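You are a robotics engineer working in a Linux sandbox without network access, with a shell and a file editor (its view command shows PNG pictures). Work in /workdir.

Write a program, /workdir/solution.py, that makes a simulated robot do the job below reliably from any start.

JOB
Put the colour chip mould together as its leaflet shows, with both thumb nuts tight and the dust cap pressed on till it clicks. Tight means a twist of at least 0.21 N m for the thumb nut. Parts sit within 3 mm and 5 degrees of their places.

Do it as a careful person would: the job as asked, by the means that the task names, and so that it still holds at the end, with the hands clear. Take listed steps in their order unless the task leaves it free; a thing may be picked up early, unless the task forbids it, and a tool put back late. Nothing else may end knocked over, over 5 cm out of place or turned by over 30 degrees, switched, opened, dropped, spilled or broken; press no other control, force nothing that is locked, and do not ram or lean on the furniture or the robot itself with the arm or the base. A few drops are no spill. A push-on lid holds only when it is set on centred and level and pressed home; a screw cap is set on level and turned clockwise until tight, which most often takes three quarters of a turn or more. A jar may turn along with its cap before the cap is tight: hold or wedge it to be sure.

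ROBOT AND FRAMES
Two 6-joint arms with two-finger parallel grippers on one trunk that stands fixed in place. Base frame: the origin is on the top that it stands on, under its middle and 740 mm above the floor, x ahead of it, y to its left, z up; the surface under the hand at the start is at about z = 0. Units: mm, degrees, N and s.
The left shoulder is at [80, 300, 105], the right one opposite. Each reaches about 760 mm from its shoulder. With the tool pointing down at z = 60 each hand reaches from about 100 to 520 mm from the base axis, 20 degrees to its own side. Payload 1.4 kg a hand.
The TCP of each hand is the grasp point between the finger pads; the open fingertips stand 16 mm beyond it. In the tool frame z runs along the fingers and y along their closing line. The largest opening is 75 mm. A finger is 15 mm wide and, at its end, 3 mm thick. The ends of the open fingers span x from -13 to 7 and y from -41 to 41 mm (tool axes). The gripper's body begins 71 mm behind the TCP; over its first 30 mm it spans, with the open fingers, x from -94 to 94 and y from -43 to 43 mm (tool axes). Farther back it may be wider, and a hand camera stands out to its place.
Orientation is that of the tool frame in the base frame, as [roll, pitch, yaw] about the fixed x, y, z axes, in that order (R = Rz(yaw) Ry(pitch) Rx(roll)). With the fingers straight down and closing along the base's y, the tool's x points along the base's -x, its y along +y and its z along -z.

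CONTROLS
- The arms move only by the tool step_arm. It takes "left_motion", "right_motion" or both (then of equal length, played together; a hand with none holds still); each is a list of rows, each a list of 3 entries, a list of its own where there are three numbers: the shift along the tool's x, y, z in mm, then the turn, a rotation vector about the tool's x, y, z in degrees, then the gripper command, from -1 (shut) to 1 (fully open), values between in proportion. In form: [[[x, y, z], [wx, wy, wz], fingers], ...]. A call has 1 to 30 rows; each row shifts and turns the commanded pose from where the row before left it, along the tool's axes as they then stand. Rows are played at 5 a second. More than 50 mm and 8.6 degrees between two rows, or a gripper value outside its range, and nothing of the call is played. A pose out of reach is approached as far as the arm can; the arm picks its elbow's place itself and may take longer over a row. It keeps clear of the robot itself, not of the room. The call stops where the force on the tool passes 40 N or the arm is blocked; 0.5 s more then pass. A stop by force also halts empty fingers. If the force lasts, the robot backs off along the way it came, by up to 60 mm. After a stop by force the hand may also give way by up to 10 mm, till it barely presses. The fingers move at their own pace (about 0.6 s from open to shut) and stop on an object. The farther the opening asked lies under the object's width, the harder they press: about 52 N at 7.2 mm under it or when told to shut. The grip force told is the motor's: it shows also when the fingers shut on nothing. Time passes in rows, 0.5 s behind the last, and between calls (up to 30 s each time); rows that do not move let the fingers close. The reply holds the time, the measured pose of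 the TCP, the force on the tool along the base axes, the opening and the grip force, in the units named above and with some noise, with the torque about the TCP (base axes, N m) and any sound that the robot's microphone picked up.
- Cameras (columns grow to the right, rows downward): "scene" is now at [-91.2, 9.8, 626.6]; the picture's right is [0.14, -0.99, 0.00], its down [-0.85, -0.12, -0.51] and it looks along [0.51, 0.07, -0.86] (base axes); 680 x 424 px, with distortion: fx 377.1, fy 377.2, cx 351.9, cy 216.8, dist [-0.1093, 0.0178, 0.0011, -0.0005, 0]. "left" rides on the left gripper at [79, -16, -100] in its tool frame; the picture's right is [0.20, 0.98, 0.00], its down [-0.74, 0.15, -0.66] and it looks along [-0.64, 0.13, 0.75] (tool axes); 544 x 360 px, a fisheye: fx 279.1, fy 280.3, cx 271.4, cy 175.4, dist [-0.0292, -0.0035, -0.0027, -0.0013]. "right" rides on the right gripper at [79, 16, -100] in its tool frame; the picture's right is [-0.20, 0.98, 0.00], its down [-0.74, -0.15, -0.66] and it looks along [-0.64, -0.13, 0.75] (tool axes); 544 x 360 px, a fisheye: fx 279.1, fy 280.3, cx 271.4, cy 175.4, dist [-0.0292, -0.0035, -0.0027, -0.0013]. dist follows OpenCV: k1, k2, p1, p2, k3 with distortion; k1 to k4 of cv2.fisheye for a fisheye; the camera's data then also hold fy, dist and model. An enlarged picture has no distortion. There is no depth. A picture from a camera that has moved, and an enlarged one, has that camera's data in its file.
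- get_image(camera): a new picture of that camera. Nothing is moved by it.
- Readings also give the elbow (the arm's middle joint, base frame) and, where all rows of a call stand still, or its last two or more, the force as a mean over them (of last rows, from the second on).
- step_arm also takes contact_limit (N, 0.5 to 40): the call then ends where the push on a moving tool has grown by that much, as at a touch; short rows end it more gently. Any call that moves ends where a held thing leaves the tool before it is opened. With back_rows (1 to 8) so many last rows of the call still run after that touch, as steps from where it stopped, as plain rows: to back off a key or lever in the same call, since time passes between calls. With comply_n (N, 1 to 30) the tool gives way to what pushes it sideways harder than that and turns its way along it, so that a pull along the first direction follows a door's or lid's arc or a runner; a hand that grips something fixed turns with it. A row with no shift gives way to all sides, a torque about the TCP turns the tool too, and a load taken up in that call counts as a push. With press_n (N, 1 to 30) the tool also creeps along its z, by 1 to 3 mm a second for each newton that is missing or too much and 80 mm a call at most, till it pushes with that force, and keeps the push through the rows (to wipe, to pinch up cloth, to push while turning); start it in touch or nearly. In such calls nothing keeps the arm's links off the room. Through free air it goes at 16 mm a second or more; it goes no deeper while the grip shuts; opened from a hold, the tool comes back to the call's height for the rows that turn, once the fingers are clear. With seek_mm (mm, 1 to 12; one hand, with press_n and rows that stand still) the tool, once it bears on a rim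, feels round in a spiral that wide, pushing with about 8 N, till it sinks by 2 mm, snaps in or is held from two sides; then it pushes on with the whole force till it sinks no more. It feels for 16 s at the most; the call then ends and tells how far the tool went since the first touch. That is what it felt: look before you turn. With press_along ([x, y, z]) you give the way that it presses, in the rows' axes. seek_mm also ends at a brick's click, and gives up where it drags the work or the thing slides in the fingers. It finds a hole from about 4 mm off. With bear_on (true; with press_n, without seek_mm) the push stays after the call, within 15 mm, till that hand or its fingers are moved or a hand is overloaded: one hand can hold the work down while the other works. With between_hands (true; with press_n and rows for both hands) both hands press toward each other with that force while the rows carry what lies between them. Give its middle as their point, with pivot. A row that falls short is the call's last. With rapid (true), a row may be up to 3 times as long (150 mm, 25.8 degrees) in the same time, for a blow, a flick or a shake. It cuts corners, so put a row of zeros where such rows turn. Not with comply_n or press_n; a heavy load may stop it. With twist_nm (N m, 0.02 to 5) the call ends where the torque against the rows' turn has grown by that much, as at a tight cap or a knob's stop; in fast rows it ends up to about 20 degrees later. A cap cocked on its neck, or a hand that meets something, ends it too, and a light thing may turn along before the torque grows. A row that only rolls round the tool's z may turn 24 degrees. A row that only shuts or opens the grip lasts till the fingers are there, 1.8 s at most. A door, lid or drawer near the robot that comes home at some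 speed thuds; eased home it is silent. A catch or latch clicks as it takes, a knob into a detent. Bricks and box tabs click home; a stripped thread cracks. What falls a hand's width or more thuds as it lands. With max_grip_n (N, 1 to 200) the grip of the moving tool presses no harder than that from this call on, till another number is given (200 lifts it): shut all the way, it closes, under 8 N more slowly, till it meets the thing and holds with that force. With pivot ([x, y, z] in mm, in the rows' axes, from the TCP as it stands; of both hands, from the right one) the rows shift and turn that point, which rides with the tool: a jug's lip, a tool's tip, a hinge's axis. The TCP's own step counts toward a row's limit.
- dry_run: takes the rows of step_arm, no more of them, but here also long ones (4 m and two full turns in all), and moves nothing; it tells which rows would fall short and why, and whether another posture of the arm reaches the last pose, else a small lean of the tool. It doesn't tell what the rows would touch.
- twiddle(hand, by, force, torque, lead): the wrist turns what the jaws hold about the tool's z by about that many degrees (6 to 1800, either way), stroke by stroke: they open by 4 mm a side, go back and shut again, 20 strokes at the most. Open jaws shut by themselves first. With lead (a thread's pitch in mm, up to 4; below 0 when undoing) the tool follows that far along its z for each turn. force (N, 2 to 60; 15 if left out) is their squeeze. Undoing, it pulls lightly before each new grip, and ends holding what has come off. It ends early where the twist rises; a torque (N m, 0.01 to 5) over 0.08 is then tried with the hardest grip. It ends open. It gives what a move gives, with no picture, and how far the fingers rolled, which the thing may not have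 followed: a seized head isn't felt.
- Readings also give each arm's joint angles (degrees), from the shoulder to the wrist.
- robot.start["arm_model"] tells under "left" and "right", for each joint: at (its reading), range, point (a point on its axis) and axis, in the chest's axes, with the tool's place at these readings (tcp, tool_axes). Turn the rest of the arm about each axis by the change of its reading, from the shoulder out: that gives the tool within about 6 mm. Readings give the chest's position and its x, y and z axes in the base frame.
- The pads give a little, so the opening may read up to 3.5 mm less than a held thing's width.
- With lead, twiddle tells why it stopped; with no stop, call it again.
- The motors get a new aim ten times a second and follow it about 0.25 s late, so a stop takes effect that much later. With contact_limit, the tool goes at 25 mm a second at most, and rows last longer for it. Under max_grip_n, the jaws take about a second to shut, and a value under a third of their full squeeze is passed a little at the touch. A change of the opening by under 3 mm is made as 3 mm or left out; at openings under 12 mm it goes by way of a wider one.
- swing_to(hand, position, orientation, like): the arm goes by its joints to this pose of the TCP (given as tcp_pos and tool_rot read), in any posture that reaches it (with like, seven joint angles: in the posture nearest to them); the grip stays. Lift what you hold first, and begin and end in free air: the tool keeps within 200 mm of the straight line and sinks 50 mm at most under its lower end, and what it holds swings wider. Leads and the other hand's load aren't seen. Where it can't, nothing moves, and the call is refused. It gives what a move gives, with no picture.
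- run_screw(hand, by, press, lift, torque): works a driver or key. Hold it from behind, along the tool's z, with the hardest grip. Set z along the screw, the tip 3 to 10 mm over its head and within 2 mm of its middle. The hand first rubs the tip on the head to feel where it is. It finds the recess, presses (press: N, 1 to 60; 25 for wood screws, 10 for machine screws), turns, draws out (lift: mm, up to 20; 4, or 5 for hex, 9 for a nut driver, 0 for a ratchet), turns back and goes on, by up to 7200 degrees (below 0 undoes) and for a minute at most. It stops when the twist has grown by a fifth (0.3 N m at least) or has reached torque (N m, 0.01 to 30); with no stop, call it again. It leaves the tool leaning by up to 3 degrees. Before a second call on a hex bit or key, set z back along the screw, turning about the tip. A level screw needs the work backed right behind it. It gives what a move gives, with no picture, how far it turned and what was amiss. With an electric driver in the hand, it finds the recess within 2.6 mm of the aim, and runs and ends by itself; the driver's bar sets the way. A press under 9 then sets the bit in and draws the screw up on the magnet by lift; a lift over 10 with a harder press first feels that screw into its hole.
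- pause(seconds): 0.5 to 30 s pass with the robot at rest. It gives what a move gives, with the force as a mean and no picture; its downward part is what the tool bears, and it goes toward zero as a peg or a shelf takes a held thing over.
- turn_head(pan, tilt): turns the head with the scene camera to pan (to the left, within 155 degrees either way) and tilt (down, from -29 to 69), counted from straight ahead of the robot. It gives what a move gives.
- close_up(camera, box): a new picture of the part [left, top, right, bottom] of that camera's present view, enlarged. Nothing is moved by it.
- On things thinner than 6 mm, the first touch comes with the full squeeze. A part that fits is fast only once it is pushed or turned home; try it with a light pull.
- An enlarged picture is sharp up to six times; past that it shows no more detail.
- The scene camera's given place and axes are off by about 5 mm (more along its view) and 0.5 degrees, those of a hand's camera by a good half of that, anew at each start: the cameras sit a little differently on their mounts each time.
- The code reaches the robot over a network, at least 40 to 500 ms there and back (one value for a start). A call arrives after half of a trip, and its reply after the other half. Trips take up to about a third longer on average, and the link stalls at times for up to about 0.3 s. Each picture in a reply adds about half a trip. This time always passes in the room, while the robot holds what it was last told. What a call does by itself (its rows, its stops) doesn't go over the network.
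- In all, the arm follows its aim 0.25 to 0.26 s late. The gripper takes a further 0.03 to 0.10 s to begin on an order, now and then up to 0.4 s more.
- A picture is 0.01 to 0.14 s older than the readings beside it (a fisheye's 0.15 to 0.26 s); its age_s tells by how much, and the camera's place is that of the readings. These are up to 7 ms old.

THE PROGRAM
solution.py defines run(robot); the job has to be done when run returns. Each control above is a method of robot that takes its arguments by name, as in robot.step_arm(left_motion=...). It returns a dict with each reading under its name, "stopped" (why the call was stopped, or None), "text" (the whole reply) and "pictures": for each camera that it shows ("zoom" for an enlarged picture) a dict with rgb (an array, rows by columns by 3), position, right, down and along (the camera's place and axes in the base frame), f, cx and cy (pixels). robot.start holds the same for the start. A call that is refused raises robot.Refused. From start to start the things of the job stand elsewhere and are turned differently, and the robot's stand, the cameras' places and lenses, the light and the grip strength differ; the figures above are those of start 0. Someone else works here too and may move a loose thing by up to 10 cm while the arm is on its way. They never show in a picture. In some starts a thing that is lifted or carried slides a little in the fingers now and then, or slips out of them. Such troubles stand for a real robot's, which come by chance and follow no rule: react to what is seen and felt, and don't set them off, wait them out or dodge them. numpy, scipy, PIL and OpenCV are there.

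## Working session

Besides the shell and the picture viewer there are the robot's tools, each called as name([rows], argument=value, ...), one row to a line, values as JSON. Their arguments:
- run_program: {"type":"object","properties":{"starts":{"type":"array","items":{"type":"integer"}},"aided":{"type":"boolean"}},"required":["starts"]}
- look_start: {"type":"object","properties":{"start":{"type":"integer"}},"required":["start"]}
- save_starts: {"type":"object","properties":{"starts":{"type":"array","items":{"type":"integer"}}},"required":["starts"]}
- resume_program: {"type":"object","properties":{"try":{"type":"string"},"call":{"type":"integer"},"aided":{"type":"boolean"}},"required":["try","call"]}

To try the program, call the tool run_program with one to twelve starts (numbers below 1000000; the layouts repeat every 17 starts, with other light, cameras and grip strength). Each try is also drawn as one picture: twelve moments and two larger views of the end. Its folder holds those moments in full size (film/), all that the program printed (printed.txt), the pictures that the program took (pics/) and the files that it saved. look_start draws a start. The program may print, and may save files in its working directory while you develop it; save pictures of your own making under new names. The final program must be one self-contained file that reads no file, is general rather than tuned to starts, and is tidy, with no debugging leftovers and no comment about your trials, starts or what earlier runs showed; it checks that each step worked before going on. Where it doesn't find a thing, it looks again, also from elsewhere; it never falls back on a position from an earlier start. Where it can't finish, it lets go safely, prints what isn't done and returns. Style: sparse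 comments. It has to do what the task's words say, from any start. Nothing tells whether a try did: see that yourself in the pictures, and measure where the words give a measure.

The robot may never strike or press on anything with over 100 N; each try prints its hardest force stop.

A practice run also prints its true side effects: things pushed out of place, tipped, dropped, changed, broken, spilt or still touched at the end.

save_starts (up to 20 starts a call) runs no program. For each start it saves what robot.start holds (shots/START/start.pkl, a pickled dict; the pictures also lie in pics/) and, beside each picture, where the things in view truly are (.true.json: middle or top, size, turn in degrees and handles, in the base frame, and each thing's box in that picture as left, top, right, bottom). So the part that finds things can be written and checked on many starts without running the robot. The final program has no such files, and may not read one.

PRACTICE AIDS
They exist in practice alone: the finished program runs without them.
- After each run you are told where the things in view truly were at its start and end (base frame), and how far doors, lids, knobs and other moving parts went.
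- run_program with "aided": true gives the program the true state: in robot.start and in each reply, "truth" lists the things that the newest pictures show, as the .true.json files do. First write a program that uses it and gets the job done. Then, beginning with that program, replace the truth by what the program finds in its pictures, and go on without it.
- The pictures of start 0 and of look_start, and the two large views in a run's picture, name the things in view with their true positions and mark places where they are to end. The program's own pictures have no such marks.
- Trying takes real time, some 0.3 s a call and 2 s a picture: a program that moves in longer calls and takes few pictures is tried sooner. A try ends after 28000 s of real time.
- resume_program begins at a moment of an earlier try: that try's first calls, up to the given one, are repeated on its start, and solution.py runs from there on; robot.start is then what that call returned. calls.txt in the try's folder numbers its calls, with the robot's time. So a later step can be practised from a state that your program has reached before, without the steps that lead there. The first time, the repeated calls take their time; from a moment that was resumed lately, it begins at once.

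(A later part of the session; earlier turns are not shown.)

run_program(starts=[255,256,257,258,259,260,261,262], aided=false)

```text
start 255: the program ran to its end; ended at 1456 s after 928 calls; force stops 0; side effects: none; picture: runs/045_start255/film.png
truly, at the start (base frame, mm): mould bolster middle [245.0, -35.0, 42.0], turned -90.0 degrees; cavity insert middle [107.0, 60.0, 13.0], turned 86.0 degrees; guide pin middle [427.0, 242.0, 29.0], turned -52.0 degrees; core pin middle [426.0, 187.0, 23.0], turned 95.0 degrees; cavity insert middle [265.0, 238.0, 21.0], turned 6.0 degrees; guide pin middle [461.0, -15.0, 29.0], turned -37.0 degrees; core pin middle [480.0, 49.0, 9.0], turned 95.0 degrees; runner block middle [115.0, -38.0, 13.0], turned -75.0 degrees; top plate middle [390.0, -55.0, 23.0], turned -90.0 degrees; sprue bush middle [453.0, -351.0, 25.0], turned -113.0 degrees; locating ring middle [363.0, -252.0, 14.0], turned 6.0 degrees; dust cap middle [452.0, -127.0, 16.0], turned -146.0 degrees; thumb nut middle [157.0, -121.0, 13.0], turned 79.0 degrees; thumb nut middle [177.0, -187.0, 17.0], turned 115.0 degrees; orange t-shirt middle [353.0, 414.0, 32.0], its own corners (two of the hem, then the upper outer ends) [[393.0, 367.0, 2.0], [353.0, 431.0, 1.0], [372.0, 525.0, 7.0], [422.0, 445.0, 13.0]], the middle of its top edge [374.0, 534.0, 4.0], 19% lying open; folded orange t-shirt middle [281.0, -478.0, 31.0], turned -89.0 degrees
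truly, at the end (base frame, mm): mould bolster middle [245.0, -35.0, 42.0], turned -90.0 degrees; cavity insert middle [245.0, -6.0, 31.0], turned 90.0 degrees; guide pin middle [261.0, 23.0, 39.0], turned -142.0 degrees; core pin middle [234.0, 3.0, 42.0], turned 94.0 degrees; cavity insert middle [245.0, -62.0, 31.0], turned -90.0 degrees; guide pin middle [229.0, -92.0, 39.0], turned 111.0 degrees; core pin middle [256.0, -71.0, 42.0], turned 167.0 degrees; top plate middle [244.0, -35.0, 51.0], turned -90.0 degrees; locating ring middle [244.0, -35.0, 63.0], turned 36.0 degrees; dust cap middle [244.0, -35.0, 78.0], turned -110.0 degrees; thumb nut middle [245.0, 45.0, 67.0], turned -113.0 degrees; thumb nut middle [244.0, -115.0, 67.0], turned -3.0 degrees; folded orange t-shirt middle [281.0, -478.0, 31.0], turned -89.0 degrees; orange t-shirt middle [353.0, 414.0, 32.0], its own corners (two of the hem, then the upper outer ends) [[393.0, 367.0, 2.0], [353.0, 431.0, 1.0], [372.0, 525.0, 7.0], [422.0, 445.0, 13.0]], the middle of its top edge [374.0, 534.0, 4.0], 19% lying open; folded orange t-shirt middle [279.0, -486.0, 10.0], turned -91.0 degrees; air compressor power switch middle [615.0, 616.0, 43.0], turned to -0.0 degrees (shut 0.0, open 50.0)
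truly, parts that move: air compressor power switch turns from 0 (shut) to 50 (open) degrees: -0 at the start, -0 to -0 on the way, -0 at the end
The mould is together, its nuts are tight and the cap has clicked.

start 256: the program ran to its end; ended at 1812 s after 1102 calls; force stops 0; side effects: none; picture: runs/045_start256/film.png
truly, at the start (base frame, mm): mould bolster middle [245.0, -35.0, 42.0], turned -90.0 degrees; cavity insert middle [107.0, 52.0, 13.0], turned 94.0 degrees; guide pin middle [413.0, 312.0, 7.0], turned 1.0 degrees; core pin middle [446.0, 185.0, 23.0], turned 66.0 degrees; cavity insert middle [322.0, 119.0, 21.0], turned 153.0 degrees; guide pin middle [456.0, 151.0, 29.0], turned 101.0 degrees; core pin middle [483.0, 234.0, 5.0], turned 90.0 degrees; runner block middle [189.0, 270.0, 21.0], turned -165.0 degrees; top plate middle [390.0, -55.0, 23.0], turned -90.0 degrees; sprue bush middle [444.0, 112.0, 25.0], turned -137.0 degrees; locating ring middle [171.0, -207.0, 14.0], turned 16.0 degrees; dust cap middle [166.0, -146.0, 16.0], turned 124.0 degrees; thumb nut middle [247.0, -267.0, 17.0], turned 45.0 degrees; thumb nut middle [338.0, -249.0, 17.0], turned -87.0 degrees; orange t-shirt middle [353.0, 414.0, 32.0], its own corners (two of the hem, then the upper outer ends) [[393.0, 367.0, 2.0], [353.0, 431.0, 1.0], [372.0, 525.0, 7.0], [422.0, 445.0, 13.0]], the middle of its top edge [374.0, 534.0, 4.0], 18% lying open; folded orange t-shirt middle [281.0, -478.0, 31.0], turned -89.0 degrees
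truly, at the end (base frame, mm): mould bolster middle [245.0, -35.0, 42.0], turned -90.0 degrees; cavity insert middle [245.0, -63.0, 31.0], turned -90.0 degrees; guide pin middle [229.0, -93.0, 39.0], turned 83.0 degrees; core pin middle [234.0, 2.0, 42.0], turned 41.0 degrees; cavity insert middle [245.0, -7.0, 31.0], turned 90.0 degrees; guide pin middle [262.0, 23.0, 39.0], turned 36.0 degrees; core pin middle [256.0, -72.0, 42.0], turned -151.0 degrees; top plate middle [245.0, -36.0, 51.0], turned -90.0 degrees; sprue bush middle [246.0, -35.0, 61.0], turned -144.0 degrees; locating ring middle [246.0, -35.0, 63.0], turned 4.0 degrees; dust cap middle [246.0, -35.0, 78.0], turned 169.0 degrees; thumb nut middle [245.0, -115.0, 67.0], turned 56.0 degrees; thumb nut middle [246.0, 45.0, 67.0], turned -135.0 degrees; orange t-shirt middle [353.0, 414.0, 32.0], its own corners (two of the hem, then the upper outer ends) [[393.0, 367.0, 2.0], [353.0, 431.0, 1.0], [372.0, 525.0, 7.0], [422.0, 445.0, 13.0]], the middle of its top edge [374.0, 534.0, 4.0], 18% lying open; folded orange t-shirt middle [281.0, -478.0, 31.0], turned -89.0 degrees; folded orange t-shirt middle [279.0, -486.0, 10.0], turned -91.0 degrees
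The mould is together, its nuts are tight and the cap has clicked.

start 257: the program ran to its end; ended at 1757 s after 999 calls; force stops 0; side effects: none; picture: runs/045_start257/film.png
truly, at the start (base frame, mm): mould bolster middle [245.0, 115.0, 42.0], turned -90.0 degrees; cavity insert middle [87.0, 110.0, 13.0], turned 114.0 degrees; guide pin middle [452.0, 297.0, 29.0], turned -168.0 degrees; core pin middle [472.0, 335.0, 15.0], turned -9.0 degrees; guide pin middle [431.0, 390.0, 29.0], turned -164.0 degrees; core pin middle [444.0, 161.0, 23.0], turned 126.0 degrees; runner block middle [273.0, 337.0, 21.0], turned -54.0 degrees; top plate middle [390.0, 95.0, 23.0], turned -90.0 degrees; sprue bush middle [175.0, -83.0, 25.0], turned 0.0 degrees; locating ring middle [330.0, -89.0, 14.0], turned -10.0 degrees; dust cap middle [301.0, -162.0, 16.0], turned 113.0 degrees; thumb nut middle [156.0, 27.0, 10.0], turned 110.0 degrees; thumb nut middle [474.0, -150.0, 12.0], turned -78.0 degrees; folded orange t-shirt middle [281.0, -328.0, 31.0], turned -89.0 degrees; folded orange t-shirt middle [279.0, -336.0, 10.0], turned -91.0 degrees; blue kit board middle [315.0, 115.0, 12.0], turned -90.0 degrees
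truly, at the end (base frame, mm): mould bolster middle [245.0, 115.0, 42.0], turned -90.0 degrees; guide pin middle [261.0, 173.0, 39.0], turned 103.0 degrees; core pin middle [235.0, 153.0, 43.0], turned -55.0 degrees; cavity insert middle [246.0, 87.0, 31.0], turned -90.0 degrees; guide pin middle [229.0, 58.0, 39.0], turned 137.0 degrees; core pin middle [256.0, 78.0, 42.0], turned 118.0 degrees; runner block middle [246.0, 116.0, 31.0], turned -90.0 degrees; top plate middle [245.0, 116.0, 51.0], turned -90.0 degrees; locating ring middle [245.0, 115.0, 63.0], turned 2.0 degrees; dust cap middle [245.0, 115.0, 78.0], turned 142.0 degrees; thumb nut middle [245.0, 195.0, 67.0], turned -154.0 degrees; thumb nut middle [245.0, 35.0, 67.0], turned -105.0 degrees; folded orange t-shirt middle [281.0, -328.0, 31.0], turned -89.0 degrees; folded orange t-shirt middle [279.0, -336.0, 10.0], turned -91.0 degrees; orange t-shirt middle [353.0, 564.0, 32.0], its own corners (two of the hem, then the upper outer ends) [[393.0, 517.0, 2.0], [353.0, 581.0, 1.0], [372.0, 675.0, 7.0], [422.0, 595.0, 13.0]], the middle of its top edge [374.0, 684.0, 4.0], 19% lying open
The mould is together, its nuts are tight and the cap has clicked.

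start 258: the program ran to its end; ended at 4078 s after 4107 calls; force stops 0; side effects: none; picture: runs/045_start258/film.png
truly, at the start (base frame, mm): mould bolster middle [146.0, 131.0, 40.0], turned -87.0 degrees; cavity insert middle [256.0, 157.0, 21.0], turned 105.0 degrees; guide pin middle [447.0, 168.0, 29.0], turned 105.0 degrees; core pin middle [448.0, 246.0, 23.0], turned -121.0 degrees; cavity insert middle [154.0, 288.0, 19.0], turned -31.0 degrees; guide pin middle [451.0, 139.0, 29.0], turned -62.0 degrees; core pin middle [486.0, -138.0, 12.0], turned -46.0 degrees; runner block middle [335.0, 312.0, 21.0], turned -177.0 degrees; top plate middle [390.0, -5.0, 23.0], turned -90.0 degrees; sprue bush middle [384.0, -264.0, 25.0], turned -136.0 degrees; locating ring middle [321.0, -260.0, 14.0], turned -174.0 degrees; dust cap middle [157.0, -280.0, 13.0], turned 10.0 degrees; thumb nut middle [461.0, -230.0, 17.0], turned 57.0 degrees; thumb nut middle [231.0, -268.0, 17.0], turned -32.0 degrees; orange t-shirt middle [353.0, 464.0, 32.0], its own corners (two of the hem, then the upper outer ends) [[393.0, 417.0, 2.0], [353.0, 481.0, 1.0], [372.0, 575.0, 7.0], [422.0, 495.0, 13.0]], the middle of its top edge [374.0, 584.0, 4.0], 19% lying open; folded orange t-shirt middle [281.0, -428.0, 31.0], turned -89.0 degrees
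truly, at the end (base frame, mm): mould bolster middle [141.0, 131.0, 39.0], turned -90.0 degrees; cavity insert middle [143.0, 102.0, 28.0], turned -90.0 degrees; guide pin middle [126.0, 73.0, 34.0], turned 48.0 degrees; core pin middle [152.0, 93.0, 41.0], turned -131.0 degrees; guide pin middle [157.0, 189.0, 38.0], turned -150.0 degrees; core pin middle [129.0, 169.0, 38.0], turned -11.0 degrees; runner block middle [142.0, 130.0, 28.0], turned -89.0 degrees; top plate middle [139.0, 130.0, 48.0], turned -89.0 degrees; sprue bush middle [137.0, 131.0, 58.0], turned -41.0 degrees; locating ring middle [137.0, 131.0, 60.0], turned -167.0 degrees; dust cap middle [114.0, -353.0, 8.0], turned 17.0 degrees; thumb nut middle [137.0, 211.0, 64.0], turned 101.0 degrees; thumb nut middle [138.0, 51.0, 64.0], turned -106.0 degrees; folded orange t-shirt middle [281.0, -428.0, 31.0], turned -89.0 degrees; orange t-shirt middle [353.0, 464.0, 32.0], its own corners (two of the hem, then the upper outer ends) [[393.0, 417.0, 2.0], [353.0, 481.0, 1.0], [372.0, 575.0, 7.0], [422.0, 495.0, 13.0]], the middle of its top edge [374.0, 584.0, 4.0], 19% lying open; folded orange t-shirt middle [279.0, -436.0, 10.0], turned -91.0 degrees
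truly, parts that move: air compressor power switch turns from 0 (shut) to 50 (open) degrees: -0 at the start, -0 to -0 on the way, -0 at the end
Not done: setting in the dust cap and all after it (None)

start 259: the program ran to its end; ended at 1415 s after 944 calls; force stops 0; side effects: none; picture: runs/045_start259/film.png
truly, at the start (base frame, mm): mould bolster middle [245.0, 15.0, 42.0], turned -90.0 degrees; cavity insert middle [265.0, 240.0, 21.0], turned 43.0 degrees; guide pin middle [446.0, 298.0, 29.0], turned -15.0 degrees; core pin middle [452.0, 54.0, 23.0], turned -49.0 degrees; cavity insert middle [168.0, 241.0, 21.0], turned -110.0 degrees; guide pin middle [444.0, 177.0, 29.0], turned 179.0 degrees; core pin middle [473.0, 306.0, 15.0], turned 165.0 degrees; runner block middle [167.0, 116.0, 21.0], turned 76.0 degrees; top plate middle [390.0, -5.0, 23.0], turned -90.0 degrees; sprue bush middle [311.0, -270.0, 25.0], turned 28.0 degrees; locating ring middle [398.0, -187.0, 14.0], turned -170.0 degrees; dust cap middle [458.0, 12.0, 16.0], turned 130.0 degrees; thumb nut middle [149.0, -42.0, 12.0], turned 124.0 degrees; thumb nut middle [169.0, -166.0, 17.0], turned -84.0 degrees; orange t-shirt middle [353.0, 464.0, 32.0], its own corners (two of the hem, then the upper outer ends) [[393.0, 417.0, 2.0], [353.0, 481.0, 1.0], [372.0, 575.0, 7.0], [422.0, 495.0, 13.0]], the middle of its top edge [374.0, 584.0, 4.0], 19% lying open; folded orange t-shirt middle [281.0, -428.0, 31.0], turned -89.0 degrees
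truly, at the end (base frame, mm): mould bolster middle [245.0, 15.0, 42.0], turned -90.0 degrees; cavity insert middle [245.0, -13.0, 31.0], turned -90.0 degrees; guide pin middle [228.0, -42.0, 39.0], turned -74.0 degrees; core pin middle [256.0, -22.0, 42.0], turned -59.0 degrees; guide pin middle [261.0, 73.0, 39.0], turned 114.0 degrees; core pin middle [234.0, 53.0, 43.0], turned 153.0 degrees; top plate middle [245.0, 15.0, 51.0], turned -90.0 degrees; locating ring middle [244.0, 14.0, 63.0], turned -160.0 degrees; dust cap middle [244.0, 15.0, 78.0], turned 99.0 degrees; thumb nut middle [244.0, -65.0, 67.0], turned -180.0 degrees; thumb nut middle [245.0, 95.0, 67.0], turned -33.0 degrees; orange t-shirt middle [353.0, 464.0, 32.0], its own corners (two of the hem, then the upper outer ends) [[393.0, 417.0, 2.0], [353.0, 481.0, 1.0], [372.0, 575.0, 7.0], [422.0, 495.0, 13.0]], the middle of its top edge [374.0, 584.0, 4.0], 19% lying open; folded orange t-shirt middle [281.0, -428.0, 31.0], turned -89.0 degrees; folded orange t-shirt middle [279.0, -436.0, 10.0], turned -91.0 degrees; air compressor power switch middle [615.0, 666.0, 43.0], turned to -0.0 degrees (shut 0.0, open 50.0)
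truly, parts that move: air compressor power switch turns from 0 (shut) to 50 (open) degrees: -0 at the start, -0 to -0 on the way, -0 at the end
The mould is together, its nuts are tight and the cap has clicked.

start 260: the program ran to its end; ended at 1631 s after 997 calls; force stops 0; side effects: none; picture: runs/045_start260/film.png
truly, at the start (base frame, mm): mould bolster middle [245.0, 15.0, 42.0], turned -90.0 degrees; cavity insert middle [325.0, 260.0, 21.0], turned 32.0 degrees; guide pin middle [438.0, 51.0, 29.0], turned -82.0 degrees; core pin middle [457.0, 313.0, 23.0], turned 85.0 degrees; cavity insert middle [331.0, 187.0, 21.0], turned -41.0 degrees; guide pin middle [450.0, 135.0, 29.0], turned -58.0 degrees; core pin middle [471.0, 221.0, 15.0], turned 32.0 degrees; runner block middle [89.0, 58.0, 13.0], turned -96.0 degrees; top plate middle [390.0, -5.0, 23.0], turned -90.0 degrees; sprue bush middle [299.0, -175.0, 25.0], turned -95.0 degrees; locating ring middle [394.0, -260.0, 14.0], turned -96.0 degrees; dust cap middle [311.0, -269.0, 16.0], turned -100.0 degrees; thumb nut middle [156.0, -70.0, 10.0], turned -94.0 degrees; thumb nut middle [213.0, -179.0, 17.0], turned -178.0 degrees; orange t-shirt middle [353.0, 464.0, 32.0], its own corners (two of the hem, then the upper outer ends) [[393.0, 417.0, 2.0], [353.0, 481.0, 1.0], [372.0, 575.0, 7.0], [422.0, 495.0, 13.0]], the middle of its top edge [374.0, 584.0, 4.0], 19% lying open; folded orange t-shirt middle [281.0, -428.0, 31.0], turned -89.0 degrees
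truly, at the end (base frame, mm): mould bolster middle [244.0, 15.0, 42.0], turned -90.0 degrees; cavity insert middle [244.0, -13.0, 31.0], turned -90.0 degrees; guide pin middle [228.0, -42.0, 39.0], turned -98.0 degrees; core pin middle [233.0, 52.0, 43.0], turned 63.0 degrees; cavity insert middle [244.0, 43.0, 31.0], turned 90.0 degrees; guide pin middle [261.0, 73.0, 39.0], turned -130.0 degrees; core pin middle [255.0, -23.0, 42.0], turned -44.0 degrees; top plate middle [244.0, 15.0, 51.0], turned -90.0 degrees; locating ring middle [244.0, 16.0, 63.0], turned -41.0 degrees; dust cap middle [245.0, 15.0, 78.0], turned -50.0 degrees; thumb nut middle [245.0, 95.0, 67.0], turned -132.0 degrees; thumb nut middle [244.0, -65.0, 67.0], turned 163.0 degrees; orange t-shirt middle [353.0, 464.0, 32.0], its own corners (two of the hem, then the upper outer ends) [[393.0, 417.0, 2.0], [353.0, 481.0, 1.0], [372.0, 575.0, 7.0], [422.0, 495.0, 13.0]], the middle of its top edge [374.0, 584.0, 4.0], 19% lying open; folded orange t-shirt middle [281.0, -428.0, 31.0], turned -89.0 degrees; folded orange t-shirt middle [279.0, -436.0, 10.0], turned -91.0 degrees; air compressor power switch middle [615.0, 666.0, 43.0], turned to -0.0 degrees (shut 0.0, open 50.0)
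truly, parts that move: air compressor power switch turns from 0 (shut) to 50 (open) degrees: -0 at the start, -0 to -0 on the way, -0 at the end
The mould is together, its nuts are tight and the cap has clicked.

start 261: the program ran to its end; ended at 1908 s after 1050 calls; force stops 0; side effects: none; picture: runs/045_start261/film.png
truly, at the start (base frame, mm): mould bolster middle [245.0, -185.0, 42.0], turned -90.0 degrees; cavity insert middle [323.0, 9.0, 21.0], turned -9.0 degrees; guide pin middle [428.0, 121.0, 29.0], turned 162.0 degrees; core pin middle [473.0, 46.0, 15.0], turned -2.0 degrees; cavity insert middle [353.0, 81.0, 21.0], turned -127.0 degrees; guide pin middle [444.0, -248.0, 29.0], turned -80.0 degrees; core pin middle [437.0, -78.0, 23.0], turned -14.0 degrees; runner block middle [104.0, 14.0, 13.0], turned 148.0 degrees; top plate middle [390.0, -205.0, 23.0], turned -90.0 degrees; sprue bush middle [270.0, -446.0, 25.0], turned 142.0 degrees; locating ring middle [402.0, -409.0, 14.0], turned 85.0 degrees; dust cap middle [337.0, -468.0, 16.0], turned 25.0 degrees; thumb nut middle [179.0, -409.0, 17.0], turned 160.0 degrees; thumb nut middle [166.0, -358.0, 17.0], turned 135.0 degrees; orange t-shirt middle [353.0, 264.0, 32.0], its own corners (two of the hem, then the upper outer ends) [[393.0, 217.0, 2.0], [353.0, 281.0, 1.0], [372.0, 375.0, 7.0], [422.0, 295.0, 13.0]], the middle of its top edge [374.0, 384.0, 4.0], 19% lying open; folded orange t-shirt middle [281.0, -628.0, 31.0], turned -89.0 degrees
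truly, at the end (base frame, mm): mould bolster middle [245.0, -184.0, 42.0], turned -90.0 degrees; cavity insert middle [244.0, -156.0, 31.0], turned 90.0 degrees; guide pin middle [260.0, -126.0, 39.0], turned 117.0 degrees; core pin middle [233.0, -147.0, 43.0], turned -27.0 degrees; cavity insert middle [245.0, -213.0, 31.0], turned -90.0 degrees; guide pin middle [229.0, -242.0, 39.0], turned -6.0 degrees; core pin middle [256.0, -221.0, 42.0], turned -35.0 degrees; top plate middle [244.0, -183.0, 51.0], turned -90.0 degrees; locating ring middle [245.0, -184.0, 63.0], turned 121.0 degrees; dust cap middle [245.0, -184.0, 78.0], turned 84.0 degrees; thumb nut middle [244.0, -264.0, 67.0], turned -16.0 degrees; thumb nut middle [245.0, -104.0, 67.0], turned 56.0 degrees; orange t-shirt middle [353.0, 264.0, 32.0], its own corners (two of the hem, then the upper outer ends) [[393.0, 217.0, 2.0], [353.0, 281.0, 1.0], [372.0, 375.0, 7.0], [422.0, 295.0, 13.0]], the middle of its top edge [374.0, 384.0, 4.0], 19% lying open; folded orange t-shirt middle [281.0, -628.0, 31.0], turned -89.0 degrees; folded orange t-shirt middle [279.0, -636.0, 10.0], turned -91.0 degrees; air compressor power switch middle [615.0, 466.0, 43.0], turned to -0.0 degrees (shut 0.0, open 50.0)
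truly, parts that move: air compressor power switch turns from 0 (shut) to 50 (open) degrees: -0 at the start, -0 to -0 on the way, -0 at the end
The mould is together, its nuts are tight and the cap has clicked.

start 262: the program ran to its end; ended at 2024 s after 1246 calls; force stops 0; side effects: none; picture: runs/045_start262/film.png
truly, at the start (base frame, mm): mould bolster middle [245.0, -85.0, 42.0], turned -90.0 degrees; cavity insert middle [80.0, -52.0, 13.0], turned 140.0 degrees; guide pin middle [444.0, -30.0, 29.0], turned 99.0 degrees; core pin middle [457.0, 148.0, 23.0], turned 41.0 degrees; cavity insert middle [152.0, 22.0, 18.0], turned 46.0 degrees; guide pin middle [486.0, 175.0, 6.0], turned -90.0 degrees; core pin middle [473.0, -178.0, 15.0], turned -80.0 degrees; runner block middle [264.0, 154.0, 21.0], turned -73.0 degrees; top plate middle [390.0, -105.0, 23.0], turned -90.0 degrees; sprue bush middle [454.0, -234.0, 25.0], turned -95.0 degrees; locating ring middle [259.0, -372.0, 14.0], turned 79.0 degrees; thumb nut middle [453.0, -421.0, 14.0], turned 178.0 degrees; thumb nut middle [174.0, -153.0, 17.0], turned -55.0 degrees; orange t-shirt middle [353.0, 364.0, 32.0], its own corners (two of the hem, then the upper outer ends) [[393.0, 317.0, 2.0], [353.0, 381.0, 1.0], [372.0, 475.0, 7.0], [422.0, 395.0, 13.0]], the middle of its top edge [374.0, 484.0, 4.0], 19% lying open; blue kit board middle [315.0, -85.0, 12.0], turned -90.0 degrees; mould leaflet middle [590.0, -102.0, 133.0], turned -90.0 degrees
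truly, at the end (base frame, mm): mould bolster middle [245.0, -85.0, 42.0], turned -90.0 degrees; cavity insert middle [245.0, -57.0, 31.0], turned 90.0 degrees; guide pin middle [228.0, -143.0, 39.0], turned 164.0 degrees; core pin middle [234.0, -48.0, 43.0], turned 42.0 degrees; cavity insert middle [245.0, -113.0, 31.0], turned -90.0 degrees; guide pin middle [261.0, -27.0, 39.0], turned -16.0 degrees; core pin middle [256.0, -122.0, 42.0], turned -112.0 degrees; runner block middle [245.0, -85.0, 31.0], turned -90.0 degrees; top plate middle [244.0, -86.0, 51.0], turned -90.0 degrees; locating ring middle [244.0, -86.0, 63.0], turned 109.0 degrees; dust cap middle [244.0, -85.0, 78.0], turned 142.0 degrees; thumb nut middle [245.0, -5.0, 67.0], turned -164.0 degrees; thumb nut middle [244.0, -165.0, 67.0], turned 131.0 degrees; orange t-shirt middle [353.0, 364.0, 32.0], its own corners (two of the hem, then the upper outer ends) [[393.0, 317.0, 2.0], [353.0, 381.0, 1.0], [372.0, 475.0, 7.0], [422.0, 395.0, 13.0]], the middle of its top edge [374.0, 484.0, 4.0], 19% lying open; folded orange t-shirt middle [281.0, -528.0, 31.0], turned -89.0 degrees; folded orange t-shirt middle [279.0, -536.0, 10.0], turned -91.0 degrees
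truly, parts that move: air compressor power switch turns from 0 (shut) to 50 (open) degrees: -0 at the start, -0 to -0 on the way, -0 at the end
The mould is together, its nuts are tight and the cap has clicked.
```

View /workdir/runs/045_start258/film.png

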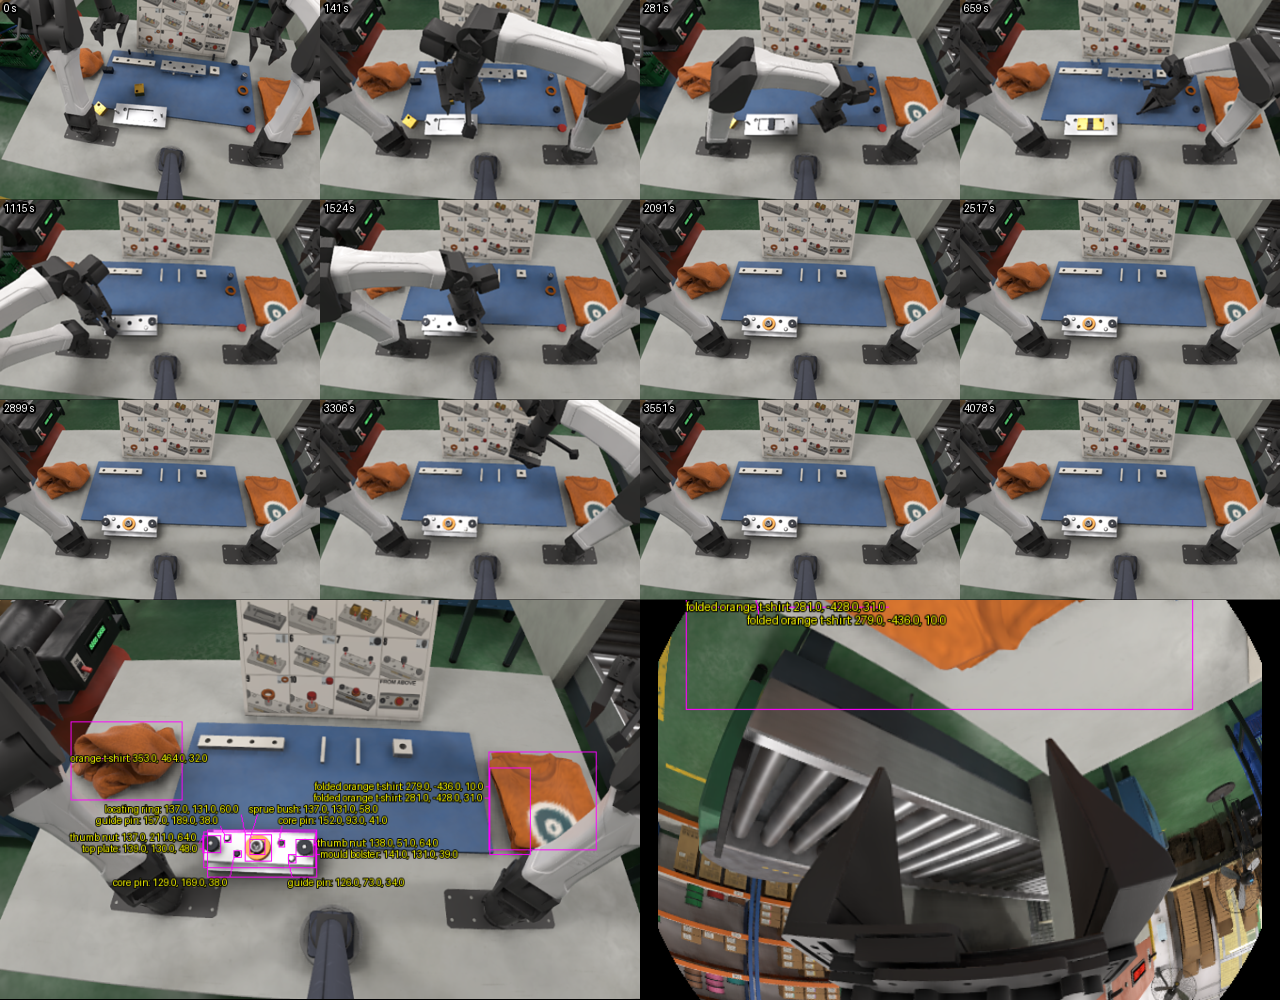

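```bash
cd /workdir; ls runs/045_start258 | head; ls runs/045_start258/pics | wc -l; wc -l runs/045_start258/calls.txt; sed -n '900,1000p' runs/045_start258/calls.txt | cut -c1-200
```

```text
calls.txt
film
film.png
pics
printed.txt
solution.py
1012
4107 runs/045_start258/calls.txt
900 1336.0 s step_arm
901 1338.4 s step_arm
902 1338.5 s close_up
903 1339.9 s step_arm
904 1341.0 s step_arm
905 1342.6 s step_arm
906 1345.0 s step_arm
907 1346.7 s step_arm
908 1349.1 s step_arm
909 1349.2 s close_up
910 1350.6 s step_arm
911 1351.6 s step_arm
912 1352.7 s step_arm
913 1354.3 s step_arm
914 1356.7 s step_arm
915 1358.0 s step_arm
916 1360.6 s step_arm
917 1360.7 s close_up
918 1362.2 s step_arm
919 1363.2 s step_arm
920 1364.2 s step_arm
921 1366.1 s step_arm
922 1368.5 s step_arm
923 1369.9 s step_arm
924 1372.3 s step_arm
925 1372.5 s close_up
926 1374.0 s step_arm
927 1375.0 s step_arm
928 1376.6 s step_arm
929 1379.0 s step_arm
930 1380.2 s step_arm
931 1382.7 s step_arm
932 1382.8 s close_up
933 1384.2 s step_arm
934 1385.3 s step_arm
935 1386.4 s step_arm
936 1388.0 s step_arm
937 1390.4 s step_arm
938 1391.7 s step_arm
939 1394.1 s step_arm
940 1394.2 s close_up
941 1395.7 s step_arm
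942 1396.8 s step_arm
943 1398.4 s step_arm
944 1400.8 s step_arm
945 1402.0 s step_arm
946 1404.7 s step_arm
947 1404.8 s close_up
948 1406.3 s step_arm
949 1407.3 s step_arm
950 1408.3 s step_arm
951 1409.9 s step_arm
952 1412.3 s step_arm
953 1413.6 s step_arm
954 1416.0 s step_arm
955 1416.1 s close_up
956 1417.7 s step_arm
957 1418.7 s step_arm
958 1419.7 s step_arm
959 1421.3 s step_arm
960 1423.9 s step_arm
961 1425.1 s step_arm
962 1427.7 s step_arm
963 1427.8 s close_up
964 1429.3 s step_arm
965 1430.3 s step_arm
966 1431.3 s step_arm
967 1432.9 s step_arm
968 1435.3 s step_arm
969 1436.5 s step_arm
970 1439.0 s step_arm
971 1439.1 s close_up
972 1440.5 s step_arm
973 1441.5 s step_arm
974 1442.6 s step_arm
975 1444.2 s step_arm
976 1446.6 s step_arm
977 1447.6 s step_arm
978 1450.0 s step_arm
979 1450.2 s close_up
980 1451.7 s step_arm
981 1452.7 s step_arm
982 1453.7 s step_arm
983 1455.4 s step_arm
984 1457.4 s step_arm
985 1458.6 s step_arm
986 1460.2 s step_arm
987 1460.3 s close_up
988 1461.3 s dry_run
989 1462.3 s step_arm
990 1462.4 s dry_run
991 1465.9 s step_arm
992 1466.0 s close_up
993 1467.8 s step_arm
994 1468.8 s step_arm
995 1469.8 s step_arm
996 1470.8 s step_arm
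997 1472.4 s step_arm
998 1478.7 s step_arm
999 1480.0 s step_arm
1000 1486.2 s step_arm
```

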